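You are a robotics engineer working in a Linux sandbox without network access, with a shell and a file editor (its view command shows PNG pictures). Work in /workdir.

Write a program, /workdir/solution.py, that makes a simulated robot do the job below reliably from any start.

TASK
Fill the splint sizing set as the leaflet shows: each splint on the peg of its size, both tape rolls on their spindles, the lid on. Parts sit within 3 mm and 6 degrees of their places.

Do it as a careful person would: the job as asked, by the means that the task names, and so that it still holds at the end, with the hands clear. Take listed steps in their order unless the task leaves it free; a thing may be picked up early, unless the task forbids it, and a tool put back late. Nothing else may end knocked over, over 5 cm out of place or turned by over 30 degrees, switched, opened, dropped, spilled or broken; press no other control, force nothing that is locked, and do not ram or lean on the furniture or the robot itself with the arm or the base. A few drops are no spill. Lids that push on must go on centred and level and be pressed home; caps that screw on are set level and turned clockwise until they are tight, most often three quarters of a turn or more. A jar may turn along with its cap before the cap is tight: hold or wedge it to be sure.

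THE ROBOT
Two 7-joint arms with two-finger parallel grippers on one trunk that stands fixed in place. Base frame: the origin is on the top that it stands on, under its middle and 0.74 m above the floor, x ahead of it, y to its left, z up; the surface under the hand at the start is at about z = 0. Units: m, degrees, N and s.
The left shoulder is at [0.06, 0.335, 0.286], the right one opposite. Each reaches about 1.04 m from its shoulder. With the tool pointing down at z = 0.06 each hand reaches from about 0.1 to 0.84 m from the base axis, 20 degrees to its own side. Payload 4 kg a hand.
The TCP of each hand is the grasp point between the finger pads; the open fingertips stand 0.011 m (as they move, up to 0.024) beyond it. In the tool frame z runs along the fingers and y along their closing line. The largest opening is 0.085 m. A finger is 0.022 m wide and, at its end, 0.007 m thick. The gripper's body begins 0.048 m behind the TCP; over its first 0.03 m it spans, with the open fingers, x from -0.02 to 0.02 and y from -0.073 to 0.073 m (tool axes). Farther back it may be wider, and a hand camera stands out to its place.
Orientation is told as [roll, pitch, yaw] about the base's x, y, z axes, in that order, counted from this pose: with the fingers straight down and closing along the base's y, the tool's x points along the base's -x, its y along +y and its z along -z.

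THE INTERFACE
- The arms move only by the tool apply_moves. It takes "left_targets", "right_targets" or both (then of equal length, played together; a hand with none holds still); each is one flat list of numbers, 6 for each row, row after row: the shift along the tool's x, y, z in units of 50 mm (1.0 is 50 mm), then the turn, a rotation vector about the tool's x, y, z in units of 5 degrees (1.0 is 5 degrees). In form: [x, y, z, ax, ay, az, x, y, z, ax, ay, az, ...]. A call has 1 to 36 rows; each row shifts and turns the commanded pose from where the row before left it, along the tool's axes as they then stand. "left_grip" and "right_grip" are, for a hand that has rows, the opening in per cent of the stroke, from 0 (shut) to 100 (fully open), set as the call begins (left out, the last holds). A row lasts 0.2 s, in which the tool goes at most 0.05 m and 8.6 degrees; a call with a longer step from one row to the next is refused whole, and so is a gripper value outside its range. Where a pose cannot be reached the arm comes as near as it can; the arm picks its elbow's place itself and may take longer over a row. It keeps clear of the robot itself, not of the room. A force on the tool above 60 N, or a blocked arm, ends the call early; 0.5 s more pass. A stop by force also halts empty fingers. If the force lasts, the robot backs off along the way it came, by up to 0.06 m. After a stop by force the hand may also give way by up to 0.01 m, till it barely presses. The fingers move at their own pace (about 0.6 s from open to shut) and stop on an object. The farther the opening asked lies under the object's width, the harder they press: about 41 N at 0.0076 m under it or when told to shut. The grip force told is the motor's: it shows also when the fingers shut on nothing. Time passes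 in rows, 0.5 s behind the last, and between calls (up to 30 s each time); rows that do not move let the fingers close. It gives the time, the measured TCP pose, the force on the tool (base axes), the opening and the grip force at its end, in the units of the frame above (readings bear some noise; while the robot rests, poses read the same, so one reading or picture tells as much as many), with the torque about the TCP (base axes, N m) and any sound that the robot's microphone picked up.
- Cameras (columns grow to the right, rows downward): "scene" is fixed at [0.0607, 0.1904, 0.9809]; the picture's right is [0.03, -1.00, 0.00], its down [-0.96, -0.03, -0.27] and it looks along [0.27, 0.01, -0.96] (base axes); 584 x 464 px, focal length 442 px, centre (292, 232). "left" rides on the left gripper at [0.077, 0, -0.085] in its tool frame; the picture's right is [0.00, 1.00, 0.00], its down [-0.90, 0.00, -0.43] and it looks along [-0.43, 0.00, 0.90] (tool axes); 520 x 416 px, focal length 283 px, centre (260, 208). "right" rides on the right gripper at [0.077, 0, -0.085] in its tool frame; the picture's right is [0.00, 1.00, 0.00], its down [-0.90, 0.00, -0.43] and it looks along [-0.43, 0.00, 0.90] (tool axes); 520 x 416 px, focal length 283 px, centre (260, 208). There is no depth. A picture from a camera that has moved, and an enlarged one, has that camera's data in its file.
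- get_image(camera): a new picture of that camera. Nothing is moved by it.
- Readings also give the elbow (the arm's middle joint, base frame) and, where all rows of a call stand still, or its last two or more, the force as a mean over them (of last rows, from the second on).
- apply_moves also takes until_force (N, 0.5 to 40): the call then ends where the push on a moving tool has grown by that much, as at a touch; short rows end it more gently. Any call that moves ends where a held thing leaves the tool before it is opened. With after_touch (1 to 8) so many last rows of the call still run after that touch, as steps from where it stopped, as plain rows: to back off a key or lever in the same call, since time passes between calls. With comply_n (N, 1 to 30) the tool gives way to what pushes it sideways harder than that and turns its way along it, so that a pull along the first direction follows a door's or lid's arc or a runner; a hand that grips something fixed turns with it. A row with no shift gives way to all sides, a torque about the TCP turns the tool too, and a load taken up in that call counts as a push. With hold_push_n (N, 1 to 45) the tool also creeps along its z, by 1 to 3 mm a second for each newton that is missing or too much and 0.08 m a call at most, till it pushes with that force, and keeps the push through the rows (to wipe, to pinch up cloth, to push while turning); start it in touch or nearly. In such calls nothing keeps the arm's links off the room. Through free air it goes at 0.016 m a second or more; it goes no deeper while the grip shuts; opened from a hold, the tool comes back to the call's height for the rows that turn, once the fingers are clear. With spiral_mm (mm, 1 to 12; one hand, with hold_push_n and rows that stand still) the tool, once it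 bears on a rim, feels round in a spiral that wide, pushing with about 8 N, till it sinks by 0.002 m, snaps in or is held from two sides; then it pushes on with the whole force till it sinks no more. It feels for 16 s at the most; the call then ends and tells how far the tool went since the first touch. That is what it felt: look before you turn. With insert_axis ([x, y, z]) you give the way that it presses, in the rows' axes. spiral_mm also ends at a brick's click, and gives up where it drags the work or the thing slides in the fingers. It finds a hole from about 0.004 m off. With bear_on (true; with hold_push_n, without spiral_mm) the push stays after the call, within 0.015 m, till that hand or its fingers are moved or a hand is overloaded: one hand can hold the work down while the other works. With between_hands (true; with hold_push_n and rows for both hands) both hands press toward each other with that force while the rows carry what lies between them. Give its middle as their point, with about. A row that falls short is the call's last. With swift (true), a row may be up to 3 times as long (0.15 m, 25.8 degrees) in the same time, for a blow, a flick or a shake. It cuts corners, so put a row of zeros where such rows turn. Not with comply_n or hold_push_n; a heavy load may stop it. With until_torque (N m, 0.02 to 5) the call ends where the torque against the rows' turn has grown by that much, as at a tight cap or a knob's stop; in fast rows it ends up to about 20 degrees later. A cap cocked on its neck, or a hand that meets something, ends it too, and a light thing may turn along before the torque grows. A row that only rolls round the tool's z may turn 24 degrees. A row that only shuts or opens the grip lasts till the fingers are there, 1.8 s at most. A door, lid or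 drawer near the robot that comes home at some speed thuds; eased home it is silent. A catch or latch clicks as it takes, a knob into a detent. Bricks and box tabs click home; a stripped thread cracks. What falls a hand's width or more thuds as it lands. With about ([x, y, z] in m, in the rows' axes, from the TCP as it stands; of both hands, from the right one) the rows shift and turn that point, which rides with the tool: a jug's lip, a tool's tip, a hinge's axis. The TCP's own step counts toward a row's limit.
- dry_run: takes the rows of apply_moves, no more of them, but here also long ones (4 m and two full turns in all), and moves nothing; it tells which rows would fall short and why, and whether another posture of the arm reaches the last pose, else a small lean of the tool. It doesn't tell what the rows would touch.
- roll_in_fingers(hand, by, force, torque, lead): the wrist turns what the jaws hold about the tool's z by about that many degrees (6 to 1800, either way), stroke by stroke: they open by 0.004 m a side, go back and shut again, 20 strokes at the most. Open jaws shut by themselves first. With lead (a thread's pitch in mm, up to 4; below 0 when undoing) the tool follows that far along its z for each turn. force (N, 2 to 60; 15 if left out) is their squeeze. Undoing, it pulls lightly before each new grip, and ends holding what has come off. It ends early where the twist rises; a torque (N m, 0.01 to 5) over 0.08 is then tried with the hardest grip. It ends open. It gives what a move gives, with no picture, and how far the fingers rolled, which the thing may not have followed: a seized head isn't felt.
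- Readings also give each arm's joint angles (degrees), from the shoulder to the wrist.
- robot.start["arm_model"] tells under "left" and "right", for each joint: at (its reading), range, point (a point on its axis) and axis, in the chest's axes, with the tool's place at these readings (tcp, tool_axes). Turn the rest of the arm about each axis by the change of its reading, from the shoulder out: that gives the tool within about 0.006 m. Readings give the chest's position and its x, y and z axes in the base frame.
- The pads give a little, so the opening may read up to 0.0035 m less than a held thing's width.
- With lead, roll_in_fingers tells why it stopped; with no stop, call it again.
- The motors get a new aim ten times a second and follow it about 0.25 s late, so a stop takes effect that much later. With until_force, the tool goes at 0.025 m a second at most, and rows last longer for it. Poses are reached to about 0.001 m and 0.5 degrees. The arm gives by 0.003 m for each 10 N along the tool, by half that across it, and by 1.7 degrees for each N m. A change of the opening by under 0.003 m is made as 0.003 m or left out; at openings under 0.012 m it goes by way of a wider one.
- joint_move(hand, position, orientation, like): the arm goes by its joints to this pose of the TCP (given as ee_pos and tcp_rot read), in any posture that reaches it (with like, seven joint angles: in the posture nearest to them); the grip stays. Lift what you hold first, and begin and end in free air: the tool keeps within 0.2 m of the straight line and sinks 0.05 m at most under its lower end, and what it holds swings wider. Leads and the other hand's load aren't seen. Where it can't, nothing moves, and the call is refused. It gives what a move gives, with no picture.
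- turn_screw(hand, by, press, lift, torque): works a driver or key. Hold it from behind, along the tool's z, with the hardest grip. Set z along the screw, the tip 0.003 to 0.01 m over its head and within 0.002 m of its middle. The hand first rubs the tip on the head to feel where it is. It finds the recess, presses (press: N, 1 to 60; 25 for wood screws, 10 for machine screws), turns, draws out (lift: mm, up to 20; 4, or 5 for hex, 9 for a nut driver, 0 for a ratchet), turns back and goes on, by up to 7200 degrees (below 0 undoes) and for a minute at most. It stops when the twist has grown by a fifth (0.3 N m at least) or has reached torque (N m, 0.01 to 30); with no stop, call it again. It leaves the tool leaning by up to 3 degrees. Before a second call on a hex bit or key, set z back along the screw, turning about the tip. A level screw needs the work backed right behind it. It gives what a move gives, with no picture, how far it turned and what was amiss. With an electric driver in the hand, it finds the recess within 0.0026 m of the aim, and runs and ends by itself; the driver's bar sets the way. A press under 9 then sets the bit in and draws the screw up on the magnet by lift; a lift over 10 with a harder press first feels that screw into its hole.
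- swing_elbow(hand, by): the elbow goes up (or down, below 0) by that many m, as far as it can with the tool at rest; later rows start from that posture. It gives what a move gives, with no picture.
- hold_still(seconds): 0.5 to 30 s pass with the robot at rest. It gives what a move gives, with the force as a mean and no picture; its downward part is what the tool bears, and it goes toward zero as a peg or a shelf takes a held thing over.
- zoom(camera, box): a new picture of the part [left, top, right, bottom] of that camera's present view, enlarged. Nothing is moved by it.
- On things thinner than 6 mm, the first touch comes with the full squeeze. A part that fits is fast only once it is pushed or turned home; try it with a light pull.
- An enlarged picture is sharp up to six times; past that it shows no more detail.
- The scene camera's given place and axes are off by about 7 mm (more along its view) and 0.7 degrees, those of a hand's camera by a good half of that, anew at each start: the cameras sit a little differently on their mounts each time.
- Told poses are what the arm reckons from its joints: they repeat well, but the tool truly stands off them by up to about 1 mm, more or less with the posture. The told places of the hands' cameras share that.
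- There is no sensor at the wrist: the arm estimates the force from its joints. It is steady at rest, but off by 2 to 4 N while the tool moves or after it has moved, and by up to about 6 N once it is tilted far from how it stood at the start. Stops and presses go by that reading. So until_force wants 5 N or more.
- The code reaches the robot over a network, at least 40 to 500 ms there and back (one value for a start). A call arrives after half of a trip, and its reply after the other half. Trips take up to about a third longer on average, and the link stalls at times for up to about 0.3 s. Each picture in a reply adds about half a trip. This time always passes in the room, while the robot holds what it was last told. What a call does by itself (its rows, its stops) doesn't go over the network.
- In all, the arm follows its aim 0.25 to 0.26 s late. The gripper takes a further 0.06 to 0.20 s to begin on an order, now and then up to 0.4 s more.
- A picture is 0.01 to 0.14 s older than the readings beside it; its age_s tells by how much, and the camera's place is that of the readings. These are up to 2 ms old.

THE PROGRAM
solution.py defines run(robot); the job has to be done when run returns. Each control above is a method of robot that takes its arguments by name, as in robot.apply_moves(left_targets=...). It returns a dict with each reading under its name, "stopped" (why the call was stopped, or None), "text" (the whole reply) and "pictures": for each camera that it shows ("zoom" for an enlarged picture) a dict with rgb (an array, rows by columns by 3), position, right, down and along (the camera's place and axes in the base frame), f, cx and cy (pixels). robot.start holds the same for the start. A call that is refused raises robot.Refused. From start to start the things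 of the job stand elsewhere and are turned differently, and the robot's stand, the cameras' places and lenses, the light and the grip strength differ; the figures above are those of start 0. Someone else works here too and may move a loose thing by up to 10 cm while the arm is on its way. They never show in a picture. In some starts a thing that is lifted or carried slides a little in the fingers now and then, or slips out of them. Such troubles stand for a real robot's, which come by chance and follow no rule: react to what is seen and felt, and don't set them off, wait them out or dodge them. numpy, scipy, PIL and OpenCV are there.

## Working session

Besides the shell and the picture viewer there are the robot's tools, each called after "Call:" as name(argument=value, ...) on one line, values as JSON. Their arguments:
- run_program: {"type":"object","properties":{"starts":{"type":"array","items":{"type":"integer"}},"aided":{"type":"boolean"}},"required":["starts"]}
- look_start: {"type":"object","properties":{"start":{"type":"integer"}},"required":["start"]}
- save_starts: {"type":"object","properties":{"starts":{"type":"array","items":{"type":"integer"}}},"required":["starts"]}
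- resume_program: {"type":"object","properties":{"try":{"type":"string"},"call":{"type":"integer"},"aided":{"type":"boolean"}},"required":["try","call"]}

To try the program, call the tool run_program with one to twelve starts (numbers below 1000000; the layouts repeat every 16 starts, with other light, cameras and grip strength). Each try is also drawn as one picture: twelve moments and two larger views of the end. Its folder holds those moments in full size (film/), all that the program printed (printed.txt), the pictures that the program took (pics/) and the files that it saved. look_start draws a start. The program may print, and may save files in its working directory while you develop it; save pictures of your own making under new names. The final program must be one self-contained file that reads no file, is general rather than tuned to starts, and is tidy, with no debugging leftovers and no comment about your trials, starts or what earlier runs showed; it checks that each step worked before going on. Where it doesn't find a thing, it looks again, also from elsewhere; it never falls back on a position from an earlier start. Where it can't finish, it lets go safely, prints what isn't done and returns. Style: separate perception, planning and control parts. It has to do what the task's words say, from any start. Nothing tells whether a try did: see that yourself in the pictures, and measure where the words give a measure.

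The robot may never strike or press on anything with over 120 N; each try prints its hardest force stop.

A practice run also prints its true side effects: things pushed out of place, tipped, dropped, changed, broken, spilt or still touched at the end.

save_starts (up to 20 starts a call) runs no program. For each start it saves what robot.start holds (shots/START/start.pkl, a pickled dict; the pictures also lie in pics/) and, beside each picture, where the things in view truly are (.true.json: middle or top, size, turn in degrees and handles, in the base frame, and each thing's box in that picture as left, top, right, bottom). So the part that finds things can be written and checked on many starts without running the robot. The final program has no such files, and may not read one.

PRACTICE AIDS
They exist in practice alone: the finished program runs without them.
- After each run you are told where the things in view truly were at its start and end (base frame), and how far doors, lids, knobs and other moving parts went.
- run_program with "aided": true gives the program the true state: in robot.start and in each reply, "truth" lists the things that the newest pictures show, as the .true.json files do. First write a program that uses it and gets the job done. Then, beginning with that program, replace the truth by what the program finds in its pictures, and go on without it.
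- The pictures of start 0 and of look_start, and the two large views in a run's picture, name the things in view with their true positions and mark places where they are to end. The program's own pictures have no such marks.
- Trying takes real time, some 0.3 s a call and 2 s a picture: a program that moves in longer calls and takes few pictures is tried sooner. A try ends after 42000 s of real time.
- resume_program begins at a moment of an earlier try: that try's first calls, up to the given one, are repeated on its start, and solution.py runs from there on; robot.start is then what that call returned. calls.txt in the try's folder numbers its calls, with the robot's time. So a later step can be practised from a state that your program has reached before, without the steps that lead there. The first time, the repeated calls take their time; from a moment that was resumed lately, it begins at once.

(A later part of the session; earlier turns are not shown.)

```bash
cd /workdir && cat src/3_planning.py
```

```text
# ======================================================================================
# PLANNING
# ======================================================================================

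CRUISE = 0.1                # the hand and its load travel above everything that lies loose
PLAY = 11 * MM              # how much wider than a part the fingers open
TIP_HEIGHT = {"splint": 8 * MM, "roll": 4 * MM, "lid": 74 * MM}
BEHIND_TIP = 12 * MM        # the part of the pads that bears on a part
SPARE = 12                  # degrees that the joints keep from their limits where the hand works
LEANS = (0, 8, -8, 16, -16, 24, -24, 32, -32, 40, -40, 46, -46, 53, -53)
CHANGE_OF_HANDS = 8         # costs are roughly seconds
SIDES = tuple(SHOULDERS)


def other_side(side):
    return SIDES[1 - SIDES.index(side)]


class Posture:
    """The elbow-up postures for some tool poses: seven angles, and how far they are from their limits."""

    def __init__(self, side, tools):
        tools = np.reshape(tools, (-1, 4, 4))
        self.shoulder = SHOULDERS[side]
        self.wrist = tools[:, :3, 3] - WRIST_TO_TCP * tools[:, :3, 2]
        x, y, z = (self.wrist - self.shoulder).T
        cosine = (x * x + y * y + z * z - UPPER_ARM ** 2 - FOREARM ** 2) / (2 * UPPER_ARM * FOREARM)
        bend, swing = np.arccos(cosine.clip(-1, 1)), np.arctan2(y, x)
        stoop = np.arctan2(np.hypot(x, y), z) - np.arctan2(FOREARM * np.sin(bend), UPPER_ARM + FOREARM * np.cos(bend))
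        self.elbow = self.shoulder + UPPER_ARM * Rotation.from_euler("ZY", np.c_[swing, stoop]).apply(UP)
        forearm = Rotation.from_euler("ZY", np.c_[swing, stoop + bend])
        hand = (forearm.inv() * Rotation.from_matrix(tools[:, :3, :3] * (-1, -1, 1))).as_euler("ZYZ")
        self.angles = np.degrees(np.c_[swing, stoop, np.zeros_like(bend), bend, hand])
        swing, stoop, _, bend, twirl, nod, roll = self.angles.T
        self.reach = np.min([175 - np.abs(swing), 120 - np.abs(stoop), 3 * (145 - bend), bend - 15,
                             130 - np.abs(twirl), 2 * (117 - nod), nod - 8], axis=0)
        self.spare = np.minimum(self.reach, 168 - np.abs(roll))

    def link_points(self):
        shares = np.linspace(0, 1, 8)[:, None, None]
        upper = self.shoulder + (0.3 + 0.7 * shares) * (self.elbow - self.shoulder)
        return np.concatenate([upper, self.elbow + shares * (self.wrist - self.elbow)]).swapaxes(0, 1)


def tools_at(side, angles):
    """The tool poses that rows of posture angles give."""
    upper = Rotation.from_euler("ZYZ", angles[:, :3], degrees=True)
    forearm = upper * Rotation.from_rotvec(np.outer(angles[:, 3], (0, 1, 0)), degrees=True)
    tools = np.tile(np.eye(4), (len(angles), 1, 1))
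    tools[:, :3, :3] = (forearm * Rotation.from_euler("ZYZ", angles[:, 4:], degrees=True)).as_matrix() * (-1, -1, 1)
    tools[:, :3, 3] = (SHOULDERS[side] + UPPER_ARM * upper.apply(UP) + FOREARM * forearm.apply(UP)
                       + WRIST_TO_TCP * tools[:, :3, 2])
    return tools


def arm_solids(side, tool, elbow, opening):
    wrist = carry(tool, -WRIST_TO_TCP * UP)
    return placed(hand_shape(round(opening / MM)), tool) + [
        rod(elbow, wrist, LINK_RADIUS), rod(SHOULDERS[side], elbow, LINK_RADIUS)]


def surface_points(solids, spacing):
    """Points spread over the surfaces of solids."""
    points = []
    for solid in (solid for solid in solids if not solid.flat):
        for corners in solid.points[ConvexHull(solid.points).simplices]:
            n = int(np.linalg.norm(corners - np.roll(corners, 1, 0), axis=1).max() / spacing) + 1
            points.append(np.array([(i, j, n - i - j) for i in range(n + 1) for j in range(n + 1 - i)]) @ corners / n)
    points = np.concatenate(points)
    thinned = points[np.unique(np.round(points / spacing), axis=0, return_index=True)[1]]
    return np.concatenate([thinned] + [solid.points for solid in solids if len(solid.points) < 20])


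@lru_cache(maxsize=None)
def hand_points(opening_mm):
    shape = hand_shape(opening_mm)
    return np.concatenate([surface_points(shape[0:2] + shape[3:5], 5 * MM),
                           surface_points(shape[2:3] + shape[5:], 16 * MM)])


def body_points(opening, part=None, hold=None):
    """Points of the hand, and of what it holds, in the tool frame."""
    points = hand_points(round(opening / MM))
    if part is None:
        return points
    return np.concatenate([points, carry(hold, surface_points(part.shape[:1], 12 * MM))])


def lowest(tools, points):
    tools = np.asarray(tools)
    return (tools[..., 2, :3] @ points.T).min(-1) + tools[..., 2, 3]


def lifted(tool, points, height=CRUISE):
    """The tool raised straight up until its lowest point is at a height."""
    return shifted(tool, UP * max(0.0, height - lowest(tool, points)))


def drawn_back(tool, points):
    """The tool drawn back along its own axis to where it travels and its camera has a good view."""
    return tool @ frame(-UP * max(0.085, (CRUISE - lowest(tool, points)) / -tool[2, 2]))


def step_sizes(tools):
    """Shift and turn from each pose to the next."""
    turns = Rotation.from_matrix(tools[:-1, :3, :3].swapaxes(1, 2) @ tools[1:, :3, :3]).magnitude()
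    return np.linalg.norm(np.diff(tools[:, :3, 3], axis=0), axis=1), np.degrees(turns)


def between(start, goal, share):
    step = inverse(start) @ goal
    return start @ twist(share * step[:3, 3], share * Rotation.from_matrix(step[:3, :3]).as_rotvec())


def line(start, goal, step=0.035):
    """Poses after `start` on a straight line to `goal`."""
    (length,), (angle,) = step_sizes(np.array([start, goal]))
    count = int(max(length / step, angle / 7)) + 1
    return [between(start, goal, share) for share in np.arange(1, count + 1) / count]


def arc(side, start, goal, roll, points, height, bulge=0.0):
    """Poses from one to another by evenly turning joints, kept above a height and bowed outwards."""
    ends = Posture(side, [start, goal]).angles
    if roll is not None:
        ends[0, 6] = roll + wrap(ends[0, 6] - roll)
    lows = lowest([start, goal], points)

    def sample(count):
        shares = np.linspace(0, 1, count + 1)
        angles = ends[0] + shares[:, None] * (ends[1] - ends[0])
        tools = tools_at(side, angles)
        outward = np.c_[np.cos(np.radians(angles[:, 0])), np.sin(np.radians(angles[:, 0]))]
        tools[:, :2, 3] += bulge * np.sin(np.pi * shares)[:, None] * outward
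        tools[:, 2, 3] += np.maximum(lows[0] + shares * (lows[1] - lows[0]), height) - lowest(tools, points)
        return tools

    lengths, angles = step_sizes(sample(40))
    middle = sample(int(40 * max(lengths.max() / 0.04, angles.max() / 8)) + 1)
    rise = line(start, middle[0]) if height > lows[0] + MM else []
    sink = line(middle[-1], goal) if height > lows[1] + MM else [goal]
    return rise + list(middle[1:]) + sink


def rests(part, spot, lying, yaws=range(0, 360, 20)):
    """Poses of a part over a spot: standing, or on its side with its top towards a heading and rolled any way."""
    if not lying:
        return [frame(spot, yaw) for yaw in yaws]
    return [frame((*spot[:2], part.width / 2), yaw, 90) @ frame(-part.centre, spin)
            for yaw in yaws for spin in range(0, 360, 20)]


def slant(tools):
    """How far tools are from pointing straight down."""
    return np.degrees(np.arccos(-tools[..., 2, 2].clip(-1, 1)))


def sets_down_well(tools):
    """Whether tools point far enough down, with their two fingers at one height."""
    return (slant(tools) < 60) & (np.abs(tools[..., 2, 1]) < 0.18)


def pad_corner(lean):
    """How far the lowest corner of a leaning finger lies under the middle of its pad."""
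    return BEHIND_TIP * np.cos(np.radians(lean)) + 11 * MM * abs(np.sin(np.radians(lean)))


def standing_grasp(part, yaw, lean):
    """Tool pose with the pads low on an upright part's wall; the angles are counted from the part's axes."""
    point = UP * (TIP_HEIGHT[part.kind] + pad_corner(lean))
    return part.pose @ tool_pose(point, yaw, lean) @ frame(UP * (BEHIND_TIP - fingertip(part.width)))


def lying_grasp(part, pose, flipped, lean, spin=0):
    """Tool pose across a part that is not upright; a positive lean is towards the part's top."""
    point = (max(4 * MM + pad_corner(lean), 0.4 * part.height), 0,
             max(0.0, 2.5 * MM + pad_corner(lean) - part.width / 2))
    tool = tool_pose(point, 180, -lean) if flipped else tool_pose(point, 0, lean)
    axis = frame(pose[:3, 3], heading_of(pose), tilt_of(pose))
    return axis @ frame(yaw=spin, pitch=-90) @ tool @ frame(UP * (BEHIND_TIP - fingertip(part.width)))


def folded(side, swing):
    """The tool high up by its own shoulder, its camera turned outwards."""
    return tool_pose(SHOULDERS[side] + 0.3 * heading(swing) + 0.11 * UP, swing + 180)


def aimed(target, distance, yaw, lean):
    """Tool pose whose camera has a target a little above the middle of its picture."""
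    sight = np.array([-np.sin(np.radians(21)), 0, np.cos(np.radians(21))])
    return tool_pose(target, yaw, lean) @ frame(-CAMERA_IN_TOOL - distance * sight)


class Obstacles:
    """What one arm has to keep clear of, each thing with a margin for how well its place is known."""

    def __init__(self, world, side, other_arm, without=()):
        self.side = side
        wall = [] if world.leaflet is None else [BEHIND_LEAFLET.at(world.leaflet)]
        self.tall = [solid for solid in world.fixtures() + wall + other_arm if solid is not ARM_BASES[side]]
        seated = [part for part in world.parts if part.seated]
        loose = [part for part in world.parts if not part.seated]
        groups = [(world.fixtures() + wall, 10 * MM), (other_arm, 25 * MM),
                  (world.part_solids(seated + list(without)), 3 * MM),
                  (world.stand_solids() + world.part_solids(loose + list(without)), 0.5 * MM)]
        self.solids = [(solid, margin) for solids, margin in groups for solid in solids]

    def gaps(self, tools, points):
        """For each tool pose, how much room the points and the arm's links have beyond the margins."""
        tools = np.reshape(tools, (-1, 4, 4))
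        cloud = points @ tools[:, :3, :3].swapaxes(1, 2) + tools[:, None, :3, 3]
        low, high = cloud.min((0, 1)) - 0.05, cloud.max((0, 1)) + 0.05
        gaps = cloud[..., 2].min(1) + 3 * MM
        for solid, margin in self.solids:
            if (solid.points.min(0) < high).all() and (solid.points.max(0) > low).all():
                gaps = np.minimum(gaps, solid.distance(cloud, margin + 0.02).min(1) - margin)
        links = Posture(self.side, tools).link_points()
        for solid in self.tall:
            gaps = np.minimum(gaps, solid.distance(links, 0.1).min(1) - LINK_RADIUS - 15 * MM)
        return gaps

    def access(self, tool, points, spare=SPARE):
        """Least room at a pose, straight above it and back along its axis; negative if out of reach."""
        ends = (lifted(tool, points, CRUISE + 0.02), drawn_back(tool, points))
        if Posture(self.side, [tool, *ends]).spare.min() < spare:
            return -1.0
        gap = self.gaps(tool, points)[0]
        if gap < 0:
            return gap
        sweep = [shifted(tool, share * (end - tool)[:3, 3]) for end in ends for share in (0.12, 0.3, 0.6, 1)]
        return min(gap, self.gaps(sweep, points).min())

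    def hide(self, eye, target):
        """Whether anything stands in a line of sight, but for what is at the target itself."""
        sight = target + np.linspace(0, 0.9, 50)[:, None] * (eye - target)
        gaps = (solid.distance(sight) for solid, _ in self.solids)
        return any(gap.min() < min(8 * MM, gap[0]) and gap[0] > 0 for gap in gaps)


@dataclass
class Transfer:
    """Which hand takes a part how, and where to. `spin` turns the part on its seat; None is no seat."""
    side: str
    grasp: np.ndarray
    goal: np.ndarray
    spin: float = None


class Planner:
    """Chooses viewpoints, grasps and paths for one arm at a time, while the other is parked."""

    def __init__(self, world):
        self.world = world
        self.parking = {}
        self.refused = []

    def obstacles(self, side, without=(), other_arm=None):
        if other_arm is None:
            other, tool = other_side(side), self.parking[other_side(side)]
            other_arm = arm_solids(other, tool, Posture(other, tool).elbow[0], STROKE)
        return Obstacles(self.world, side, other_arm, without)

    def allowed(self, side, tool):
        """False near a pose that the arm has failed to reach."""
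        return not any(refused == side and apart(tool, pose) < 0.06 and step_sizes(np.array([tool, pose]))[1] < 14
                       for refused, pose in self.refused)

    def choose_parking(self):
        """For each arm a folded pose that it can swing to, as far as may be from the work."""
        work = np.array([pose[:2, 3] for pose in [self.world.stand] + [part.pose for part in self.world.parts]
                         if pose is not None] + [(0, 0)])
        swings = np.arange(-100, 101, 10)
        for side, shoulder in SHOULDERS.items():
            tools = [folded(side, swing) for swing in swings]
            stretches, _ = ndimage.label(Obstacles(self.world, side, []).gaps(tools, body_points(STROKE)) > 15 * MM)
            inward = np.argmin(np.abs(swings + 50 * np.sign(shoulder[1])) + 1000 * (stretches == 0))
            distances = np.array([np.linalg.norm(work - tool[:2, 3], axis=1).min() for tool in tools])
            merits = np.minimum(distances, 0.35) - np.abs(swings) / 5000 + (stretches == stretches[inward])
            self.parking[side] = tools[np.argmax(merits)]

    def route(self, obstacles, start, goal, roll, points):
        """The lowest clear path between two poses, if need be with the arm folded on the way; or None."""
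        first, last = (folded(obstacles.side, swing) for swing in Posture(obstacles.side, [start, goal]).angles[:, 0])
        for stops in ([goal], [last, goal], [first, goal], [first, last, goal]):
            legs = [self.leg(obstacles, a, b, roll if a is start else None, points)
                    for a, b in zip([start] + stops, stops)]
            if all(legs):
                return sum(legs, [])
        return None

    @staticmethod
    def leg(obstacles, start, goal, roll, points):
        side = obstacles.side
        need = min(8 * MM, obstacles.gaps([start, goal], points).min() - MM)
        reach = min(3, Posture(side, [start, goal]).reach.min() - 1)
        for height, bulge in itertools.product((CRUISE, 0.15, 0.22, 0.3, 0.38), (0, 0.08, -0.08)):
            tools = arc(side, start, goal, roll, points, height, bulge)
            if Posture(side, tools).reach.min() >= reach and all(
                    obstacles.gaps(tools[k::4], points).min() >= need for k in range(min(4, len(tools)))):
                return tools
        return None

    @staticmethod
    def untwist(obstacles, tool, angles, points):
        """A pose at or above a tool's, and its elbow-up posture, that the joints can turn to in the clear."""
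        need = min(5 * MM, obstacles.gaps(tool, points)[0] - 2 * MM)
        for rise in (0, 0.05, 0.12):
            goal = shifted(tool, UP * rise)
            posture = Posture(obstacles.side, goal)
            swept = tools_at(obstacles.side, np.linspace(angles, posture.angles[0], 12))
            swept[:, :3, 3] += np.linspace((tool - swept[0])[:3, 3], (goal - swept[-1])[:3, 3], 12)
            if (posture.spare[0] > 0 and abs(posture.angles[0, 6] - angles[6]) < 120
                    and obstacles.gaps(swept, points).min() >= need):
                return goal, posture.angles[0]
        return None

    @staticmethod
    def effort(side, start, goals):
        """Rough seconds from a pose to each of some others."""
        return np.abs(Posture(side, goals).angles - Posture(side, start).angles).max(1) / 40

    def viewpoints(self, target, distance, starts, active, seen_from=(), subject=None):
        """Yields (side, tool) that show a target, the handiest first, from other sides than `seen_from`."""
        options = []
        grid = list(itertools.product(range(0, 360, 15), (6, 18, 30, -6, -18, -30), (0, 0.06, 0.13)))
        tools = np.array([aimed(target, distance + farther, yaw, lean) for yaw, lean, farther in grid])
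        sights = carry_each(tools, CAMERA_IN_TOOL) - target
        costs = np.array([abs(lean - 8) * (0.15 if lean > 0 else 0.35) + 45 * farther for _, lean, farther in grid])
        for earlier in seen_from:
            angle = np.abs(wrap(np.degrees(np.arctan2(sights[:, 1], sights[:, 0])) - earlier))
            costs += 0.4 * np.maximum(0, 110 - angle)
        for side, start in starts.items():
            posture = Posture(side, tools)
            total = costs + self.effort(side, start, tools) + CHANGE_OF_HANDS * (side != active)
            total += 0.5 * np.maximum(0, np.abs(posture.angles[:, 0]) - 85)
            options += [(total[k], side, k) for k in np.flatnonzero(posture.spare >= SPARE)]
        obstacles = {side: self.obstacles(side) for side in starts}
        blockers = self.obstacles(active, [subject])
        points = body_points(STROKE)
        for _, side, k in sorted(options):
            if (lowest(tools[k], points) >= CRUISE and self.allowed(side, tools[k])
                    and obstacles[side].gaps(tools[k], points)[0] > 8 * MM
                    and (subject is None or not blockers.hide(target + sights[k], target))):
                yield side, tools[k]

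    def transfer(self, part, starts, active, aside=False):
        """Takes a part to its seat if one grasp will do, else to a free spot from where one may."""
        if part.upright and not aside:
            spins = {"splint": [0], "roll": range(0, 360, 6), "lid": [0, 180]}[part.kind]
            goals = [(self.world.seat_of(part, spin), spin) for spin in spins]
            if direct := self.best_transfer(part, self.grasps(part, LEANS[:7]), goals, starts, active):
                return direct
        spots, grasps = self.free_spots(part), self.grasps(part, LEANS)
        for lying in [False] if part.upright else [False, True]:
            for spot in spots:
                yaws = [yaw for yaw in range(0, 360, 20) if not lying or self.can_stand_up(part, spot, yaw)]
                goals = [(pose, None) for pose in rests(part, spot, lying, yaws)]
                if relay := self.best_transfer(part, grasps, goals, starts, active):
                    return relay
        return None

    @staticmethod
    def grasps(part, leans):
        if part.kind == "lid":
            return [standing_grasp(part, yaw, lean) for lean in leans[:7] for yaw in (0, 180)]
        if part.upright:
            return [standing_grasp(part, yaw, lean) for lean in leans[:11] for yaw in range(0, 360, 6)]
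        spins = range(0, 360, 20 if tilt_of(part.pose) > 150 else 360)
        tools = [lying_grasp(part, part.pose, flipped, lean, spin)
                 for lean in leans for flipped in (False, True) for spin in spins]
        return [tool for tool in tools if slant(tool) < 60]

    def can_stand_up(self, part, spot, yaw):
        """Whether an arm could take a part that lay like this in the way that stands it up."""
        pose, points = rests(part, spot, True, [yaw])[0], body_points(part.width + PLAY)
        return any(self.obstacles(side, [part]).access(lying_grasp(part, pose, flipped, 46), points) > 3 * MM
                   for side in SIDES for flipped in (False, True))

    def best_transfer(self, part, grasps, goals, starts, active):
        """Of all pairs of grasp and goal, the one with the most room for the least effort."""
        if not grasps or not goals:
            return None
        picks = np.array(grasps)
        puts = np.array([goal for goal, _ in goals])[None] @ (inverse(part.pose) @ picks)[:, None]
        of_grasp, of_goal = np.nonzero(sets_down_well(puts))
        if not len(puts := puts[of_grasp, of_goal]):
            return None
        leaning = sum(0.4 * np.maximum(angle, 2 * angle - 45) for angle in (slant(picks)[of_grasp], slant(puts)))
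        options = []
        for side, start in starts.items():
            before, after = Posture(side, picks), Posture(side, puts)
            spare = np.minimum(before.spare[of_grasp], after.spare)
            costs = (self.effort(side, start, picks)[of_grasp] + CHANGE_OF_HANDS * (side != active) + leaning
                     + np.abs(after.angles - before.angles[of_grasp]).max(1) / 40 + 0.2 * np.maximum(0, 25 - spare))
            options += [(costs[k], side, k) for k in np.flatnonzero(spare >= SPARE)]
        obstacles = {side: self.obstacles(side, [part]) for side in starts}
        points, known = body_points(part.width + PLAY), {}

        def room(side, tool):
            key = side, tuple(np.round(tool[:3].ravel(), 3))
            if key not in known:
                known[key] = obstacles[side].access(tool, points) if self.allowed(side, tool) else -1.0
            return known[key]

        best, least = None, np.inf
        for cost, side, k in sorted(options):
            if cost >= least:
                break
            if (first := room(side, picks[of_grasp[k]])) > 0 and (second := room(side, puts[k])) > 0:
                cost += sum(14 * max(0, 1 - gap / (5 * MM)) for gap in (first, second))
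                if cost < least:
                    best, least = Transfer(side, picks[of_grasp[k]], *goals[of_goal[k]]), cost
        return best

    def set_down(self, side, start, part, hold):
        """A pose on the table where a hand can leave the part that it holds, or None."""
        obstacles, points = self.obstacles(side, [part]), body_points(part.width + PLAY)
        for lying, spot in itertools.product([False] + [True] * (part.kind != "lid"), self.free_spots(part, 20)):
            goals = np.array(rests(part, spot, lying))
            tools = goals @ inverse(hold)
            for k in np.argsort(self.effort(side, start, tools)):
                if sets_down_well(tools[k]) and self.allowed(side, tools[k]) and obstacles.access(tools[k], points) > 0:
                    return goals[k]
        return None

    def free_spots(self, part, count=6):
        """Bare places on the table, well within reach of an arm that also reaches the part's seat."""
        world = self.world
        spots, seat = world.bare, world.seat_of(part)[:3, 3]
        solids = world.solids([part]) + [BEHIND_LEAFLET.at(world.leaflet)]
        edges = ConvexHull(spots[:, :2]).equations
        rooms = [solid.distance(spots + 0.012 * UP, 0.3) for solid in solids]
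        rooms += [0.06 - (spots[:, :2] @ edges[:, :2].T + edges[:, 2]).max(1), spots[:, 0] - 0.05]
        rooms += [BASE_SHAPE.at(world.stand).distance(spots, 0.3) - 0.11] * world.stand_moved
        room = np.min(rooms, axis=0) - (0.14 if part.kind == "lid" else 0.03)
        awkward = np.min([np.abs(np.linalg.norm(spots[:, :2] - shoulder[:2], axis=1) - 0.45)
                          + 2 * max(0, abs(np.linalg.norm(seat[:2] - shoulder[:2]) - 0.48) - 0.2)
                          for shoulder in SHOULDERS.values()], axis=0)
        distance = np.linalg.norm(spots - part.middle, axis=1)
        costs = np.maximum(awkward, 0.08) + 3 * np.maximum(0, 0.09 - room) + 0.2 * distance + (distance < 0.05)
        chosen = []
        for k in np.argsort(costs):
            if len(chosen) < count and room[k] > 0.02 and all(np.linalg.norm(spots[k] - c) > 0.1 for c in chosen):
                chosen.append(spots[k])
        return chosen
```

```bash
cd /workdir && sed -n 1,330p src/4_control.py
```

```text
# ======================================================================================
# CONTROL
# ======================================================================================

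SQUEEZE = 4.5 * MM          # how far under a part's width the fingers are told to close
TOUCH = 8.0                 # newtons that count as a touch
ROWS_PER_CALL = 36
ATTEMPTS = 12               # how often one part is gone to before the next one has its turn


class Setback(Exception):
    """A step has not worked out: the part is looked at again and the step is planned anew."""


class Lost(Setback):
    """A part has been searched for in vain."""


MISHAPS = (Setback, ArithmeticError, ValueError, RuntimeError, cv2.error)


def command(robot, control, **arguments):
    try:
        return getattr(robot, control)(**arguments)
    except robot.Refused as refusal:
        raise Setback(f"the robot refused a call ({refusal})") from None


class Arm:
    """One arm with its camera: sends poses to it as rows and keeps its readings."""

    def __init__(self, robot, side):
        self.robot, self.side, self.camera = robot, side, Camera()
        self.note(robot.start)
        self.aim = self.tool
        self.camera_in_tool = inverse(self.tool) @ camera_pose(robot.start["pictures"][side])
        self.load, self.hold, self.sighted = None, None, None
        self.trail, self.dead_ends = [], 0

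    def note(self, reply):
        side = self.side
        self.tool = frame(reply[f"{side}_ee_pos"])
        self.tool[:3, :3] = Rotation.from_euler("xyz", reply[f"{side}_tcp_rot"], degrees=True).as_matrix()
        self.tool = self.tool @ TOOL_DOWN
        self.opening = reply[f"{side}_gripper_width"]
        self.squeeze = reply[f"{side}_grasp_force"]
        self.elbow = np.array(reply[f"{side}_elbow"])
        self.angles = reply[f"{side}_joint angles"] * JOINT_SIGNS[side]
        self.roll = self.angles[6]

    def rows(self, tools):
        rows = []
        for before, after in zip([self.aim, *tools], tools):
            step = inverse(before) @ after
            rows += [*step[:3, 3] / 0.05, *Rotation.from_matrix(step[:3, :3]).as_rotvec(degrees=True) / 5]
        return {f"{self.side}_targets": [round(float(value), 6) for value in rows]}

    def reaches(self, tools):
        return "would fall short" not in command(self.robot, "dry_run", **self.rows(tools))["text"]

    def follow(self, tools, opening=None, **guard):
        """Moves through some poses; returns why the move was stopped, or None."""
        grip = {} if opening is None else {f"{self.side}_grip": float(np.clip(100 * opening / STROKE, 0, 100))}
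        reply = command(self.robot, "apply_moves", **self.rows(tools), **grip, **guard)
        self.note(reply)
        (length,), (angle,) = step_sizes(np.array([self.tool, tools[-1]]))
        astray = reply["stopped"] or length > 2.5 * MM or angle > 1.5
        self.aim = self.tool if astray else between(tools[-1], self.tool, 0.4)
        return reply["stopped"]

    def move(self, tools, opening=None):
        for first in range(0, len(tools), ROWS_PER_CALL):
            if reason := self.follow(tools[first:first + ROWS_PER_CALL], opening):
                raise Setback(f"the {self.side} arm was stopped ({reason})")

    def glide(self, goal, step=0.035):
        self.move(line(self.aim, goal, step))

    def feel_towards(self, goal, force=TOUCH):
        """Moves gently, slowest at the end, until a touch; returns how far short of the goal it is."""
        way = (self.aim - goal)[:3, 3]
        length = np.linalg.norm(way)
        near = shifted(goal, way * min(1.0, 8 * MM / length))
        self.follow(line(self.aim, near, max(4 * MM, length / 28)) + line(near, goal, 1.5 * MM), until_force=force)
        return (self.tool - goal)[:3, 3] @ way / length

    def set_opening(self, opening):
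        self.follow([self.aim], opening)

    def turn_joints(self, goal, angles):
        orientation = Rotation.from_matrix((goal @ TOOL_DOWN)[:3, :3]).as_euler("xyz", degrees=True)
        reply = command(self.robot, "joint_move", hand=self.side, position=goal[:3, 3].tolist(),
                        orientation=orientation.tolist(), like=(angles * JOINT_SIGNS[self.side]).tolist())
        self.note(reply)
        self.aim = self.tool if reply["stopped"] else goal

    @property
    def twisted(self):
        """Whether the arm has wandered from the posture that the planner reckons with."""
        return abs(self.angles[2]) > 35 or np.linalg.norm(self.elbow - Posture(self.side, self.tool).elbow[0]) > 0.07

    @property
    def solids(self):
        return arm_solids(self.side, self.tool, self.elbow, self.opening)

    @property
    def gripping(self):
        return self.squeeze > 5 and self.opening > self.load.width - SQUEEZE + 0.7 * MM


class Robot:
    """Both arms and the cameras: one arm works while the other is parked."""

    def __init__(self, robot, planner):
        self.robot, self.planner = robot, planner
        self.arms = {side: Arm(robot, side) for side in SIDES}
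        self.scene_camera = Camera()
        self.active = self.arms[SIDES[0]]

    def view_of(self, picture, arm=None):
        solids = [solid for other in self.arms.values() if other is not arm for solid in other.solids]
        if arm is None:
            return View(picture, self.scene_camera, camera_pose(picture), solids)
        return View(picture, arm.camera, arm.tool @ arm.camera_in_tool, solids + arm.solids[:7] + arm.solids[-1:])

    def look(self, arm=None):
        """A new picture from a hand's camera, or from the scene camera."""
        name = "scene" if arm is None else arm.side
        return self.view_of(command(self.robot, "get_image", camera=name)["pictures"][name], arm)

    def zoom(self, arm, wide, point, radius):
        """An enlarged picture round a point of the present view."""
        half = wide.size / 2 * np.clip(2 * radius * wide.scale(point) / wide.size[1], 1 / 6, 0.8)
        centre = np.clip(wide.project(point), half, wide.size - half)
        box = [int(value) for value in (*(centre - half), *(centre + half))]
        return self.view_of(command(self.robot, "zoom", camera=arm.side, box=box)["pictures"]["zoom"], arm)

    def starts(self):
        return {side: arm.aim for side, arm in self.arms.items()}

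    def travel(self, arm, goal, opening=None):
        """Takes an arm to a pose by a clear path, once the other arm is out of its way."""
        self.park(self.arms[other_side(arm.side)])
        self.active = arm
        self.drive(arm, goal, opening)

    def park(self, arm):
        goal = self.planner.parking[arm.side]
        if np.linalg.norm((arm.aim - goal)[:3, 3]) > 0.02:
            self.drive(arm, goal)

    def drive(self, arm, goal, opening=None):
        points = body_points(max(arm.opening, opening or 0), arm.load, arm.hold)
        start = arm.aim
        path = self.planner.route(self.obstacles(arm), start, goal, arm.roll, points) or []
        for tools in np.array_split(path, len(path) // 24 + 1):
            if not len(tools) or not arm.reaches(tools):
                self.untwist(arm)
                if not len(tools) or not arm.reaches(tools):
                    self.planner.refused.append((arm.side, goal))
                    self.back_out(arm)
                    raise Setback(f"the {arm.side} arm has no way there")
            arm.move(tools, opening)
            if arm.twisted:
                self.untwist(arm)
        arm.trail, arm.dead_ends = [start] + path, 0

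    def obstacles(self, arm):
        return self.planner.obstacles(arm.side, [arm.load], self.arms[other_side(arm.side)].solids)

    def untwist(self, arm):
        """Brings an arm back into its elbow-up posture, where there is room for that."""
        here, points = arm.aim, body_points(arm.opening, arm.load, arm.hold)
        if (way := self.planner.untwist(self.obstacles(arm), here, arm.angles, points)) is not None:
            with suppress(Setback):
                arm.turn_joints(*way)
            if np.linalg.norm((arm.aim - here)[:3, 3]) > MM:
                arm.glide(here)

    def back_out(self, arm):
        """An arm that finds no way on, time and again, goes back the way it came."""
        arm.dead_ends += 1
        if arm.dead_ends >= 2 and arm.trail:
            points = body_points(arm.opening, arm.load, arm.hold)
            stops, arm.trail = [arm.aim] + [lifted(tool, points) for tool in arm.trail[::-1]], []
            self.planner.refused.append((arm.side, arm.aim))
            arm.move([tool for a, b in zip(stops, stops[1:]) for tool in line(a, b, 0.045)])

    def go_and_face(self, target, distance, seen_from=(), subject=None, only=None):
        """Aims a hand's camera at a target; returns that arm."""
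        for _ in range(4):
            starts = self.starts() if only is None else {only.side: only.aim}
            choice = next(self.planner.viewpoints(target, distance, starts, (only or self.active).side,
                                                  seen_from, subject), None)
            if choice is None:
                break
            try:
                self.travel(self.arms[choice[0]], choice[1], 0.06)
                return self.active
            except Setback:
                self.planner.refused.append(choice)
        raise Setback("there is no viewpoint to be had")


class Looking:
    """Moves the cameras about and keeps the world up to date."""

    def __init__(self, robot, world):
        self.robot, self.world = robot, world
        self.recent = []

    def survey(self):
        """Each hand looks all round from on high; from that the large things and the parts are placed."""
        robot, world, views = self.robot, self.world, []
        for height, rolls, lean in ((0.38, (135, 45, -45, -135), 0), (0.45, (150, 75, 0, -75, -150), 12)):
            for arm in robot.arms.values():
                position = (*arm.aim[:2, 3], height)
                swing = Posture(arm.side, arm.aim).angles[0, 0]
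                arm.glide(shifted(arm.aim, UP * (height - arm.aim[2, 3])))
                for roll in np.copysign(1, arm.roll) * np.array(rolls):
                    goal = tool_pose(position, swing + 180 - roll, lean)
                    arm.move(arc(arm.side, arm.aim, goal, arm.roll, body_points(STROKE), 0))
                    views.append(robot.look(arm))
            views.append(robot.look())
            for camera in {view.camera for view in views}:
                camera.learn_table([view for view in views if view.camera is camera])
            votes = Votes(views)
            world.stand, world.lid.pose = find_stand(votes, world), find_lid(votes)
            world.leaflet = find_leaflet(votes, world)
            if all(pose is not None for pose in (world.stand, world.lid.pose, world.leaflet)):
                break
        world.cartons, world.bare = votes.cartons(), votes.bare_table()
        if world.stand is None or world.leaflet is None:
            raise Setback("the stand or the leaflet is nowhere to be seen")
        for part in world.parts[:-1]:
            part.pose = next((match.pose for match in standing(views, part, world)), None)
        self.recent = views

    def picture(self, arm, subject=None):
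        """A new picture; the parts in it, but for the subject, are noted on the way."""
        view = self.robot.look(arm)
        self.recent = self.recent[-11:] + [view]
        if arm.camera.calibrated:
            track_parts(view, self.world, subject)
        return view

    def calibrate(self, arm):
        """Learns how a hand's camera sits from views of the stand from three sides."""
        views, poses = [], []
        for _ in range(9):
            middle = carry(self.world.stand, UP * PLATE_TOP)
            self.robot.go_and_face(middle, 0.25, [bearing(view, middle) for view in views], only=arm)
            view = self.picture(arm)
            fit = fit_stand([view], self.world, reach=4 * MM, search=14 * MM, free=True)
            if fit.support < 0.6 or (poses and apart(fit.pose, poses[0]) > 0.014):
                self.seek_stand(arm)
                views, poses = [], []
                continue
            views.append(view)
            poses.append(fit.pose)
            if len(views) == 3:
                self.world.stand = calibrate_mount(arm.camera, views, poses)
                return
        raise Setback("the stand cannot be made out")

    def overview(self, target, only=None):
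        """Yields wide views of a place from several sides."""
        seen_from = []
        for _ in range(3):
            view = self.picture(self.robot.go_and_face(target, 0.38, seen_from, only=only))
            seen_from.append(bearing(view, target))
            yield view

    def seek_stand(self, arm):
        """Finds the stand again after it has been moved, and with it what sits on it."""
        world, views = self.world, []
        riders = [part for part in world.parts if part.pose is not None and world.on_stand(part)]
        for view in self.overview(world.stand[:3, 3], arm):
            views.append(view)
            if (guess := find_stand(Votes(views), world)) is not None:
                fit = fit_stand([view], world, guess, 4 * MM, 12 * MM, free=not arm.camera.calibrated)
                if fit.support > 0.6:
                    before, world.stand = world.stand, frame((*fit.pose[:2, 3], 0), yaw_of(fit.pose))
                    for part in riders:
                        part.pose = world.stand @ inverse(before) @ part.pose
                    return
        raise Setback("the stand cannot be found")

    def check_stand(self, arm, view):
        """Refines the stand's pose from a view; it is a setback if the stand is plainly not there any more."""
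        world = self.world
        load = [] if arm.load in (None, world.lid) else placed(arm.load.shape[:1], arm.tool @ arm.hold)
        supports = []
        for search in (0, 12 * MM):
            fit = fit_stand([view], world, search=search, blockers=load)
            if fit.seen < 0.15:
                return
            if fit.support > 0.6:
                world.stand = frame((*fit.pose[:2, 3], 0), yaw_of(fit.pose))
                return
            supports.append(fit.support)
        if supports[0] < 0.4:
            world.stand_moved = True
            raise Setback("the stand is not where it was")

    def locate(self, part):
        """Measures a part from close by, and searches for it if it is not where it was."""
        if part.pose is not None:
            if part.doubtful:
                part.doubtful = False
                self.examine(part)
            if self.inspect(part, patience=2):
                return
        last, rejected = part.pose, []
        try:
            for views in self.search_views(last):
                for pose in self.guesses(views, part, last):
                    if all(apart(pose, other) > 0.02 for other in rejected):
                        part.pose = pose
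                        with suppress(Setback):
                            if self.inspect(part) or (self.examine(part) and self.inspect(part)):
                                last = part.pose
                                return
                        rejected.append(pose)
                part.pose = None
        finally:
            part.pose = last
        raise Lost(f"the {part.name} cannot be found")
```

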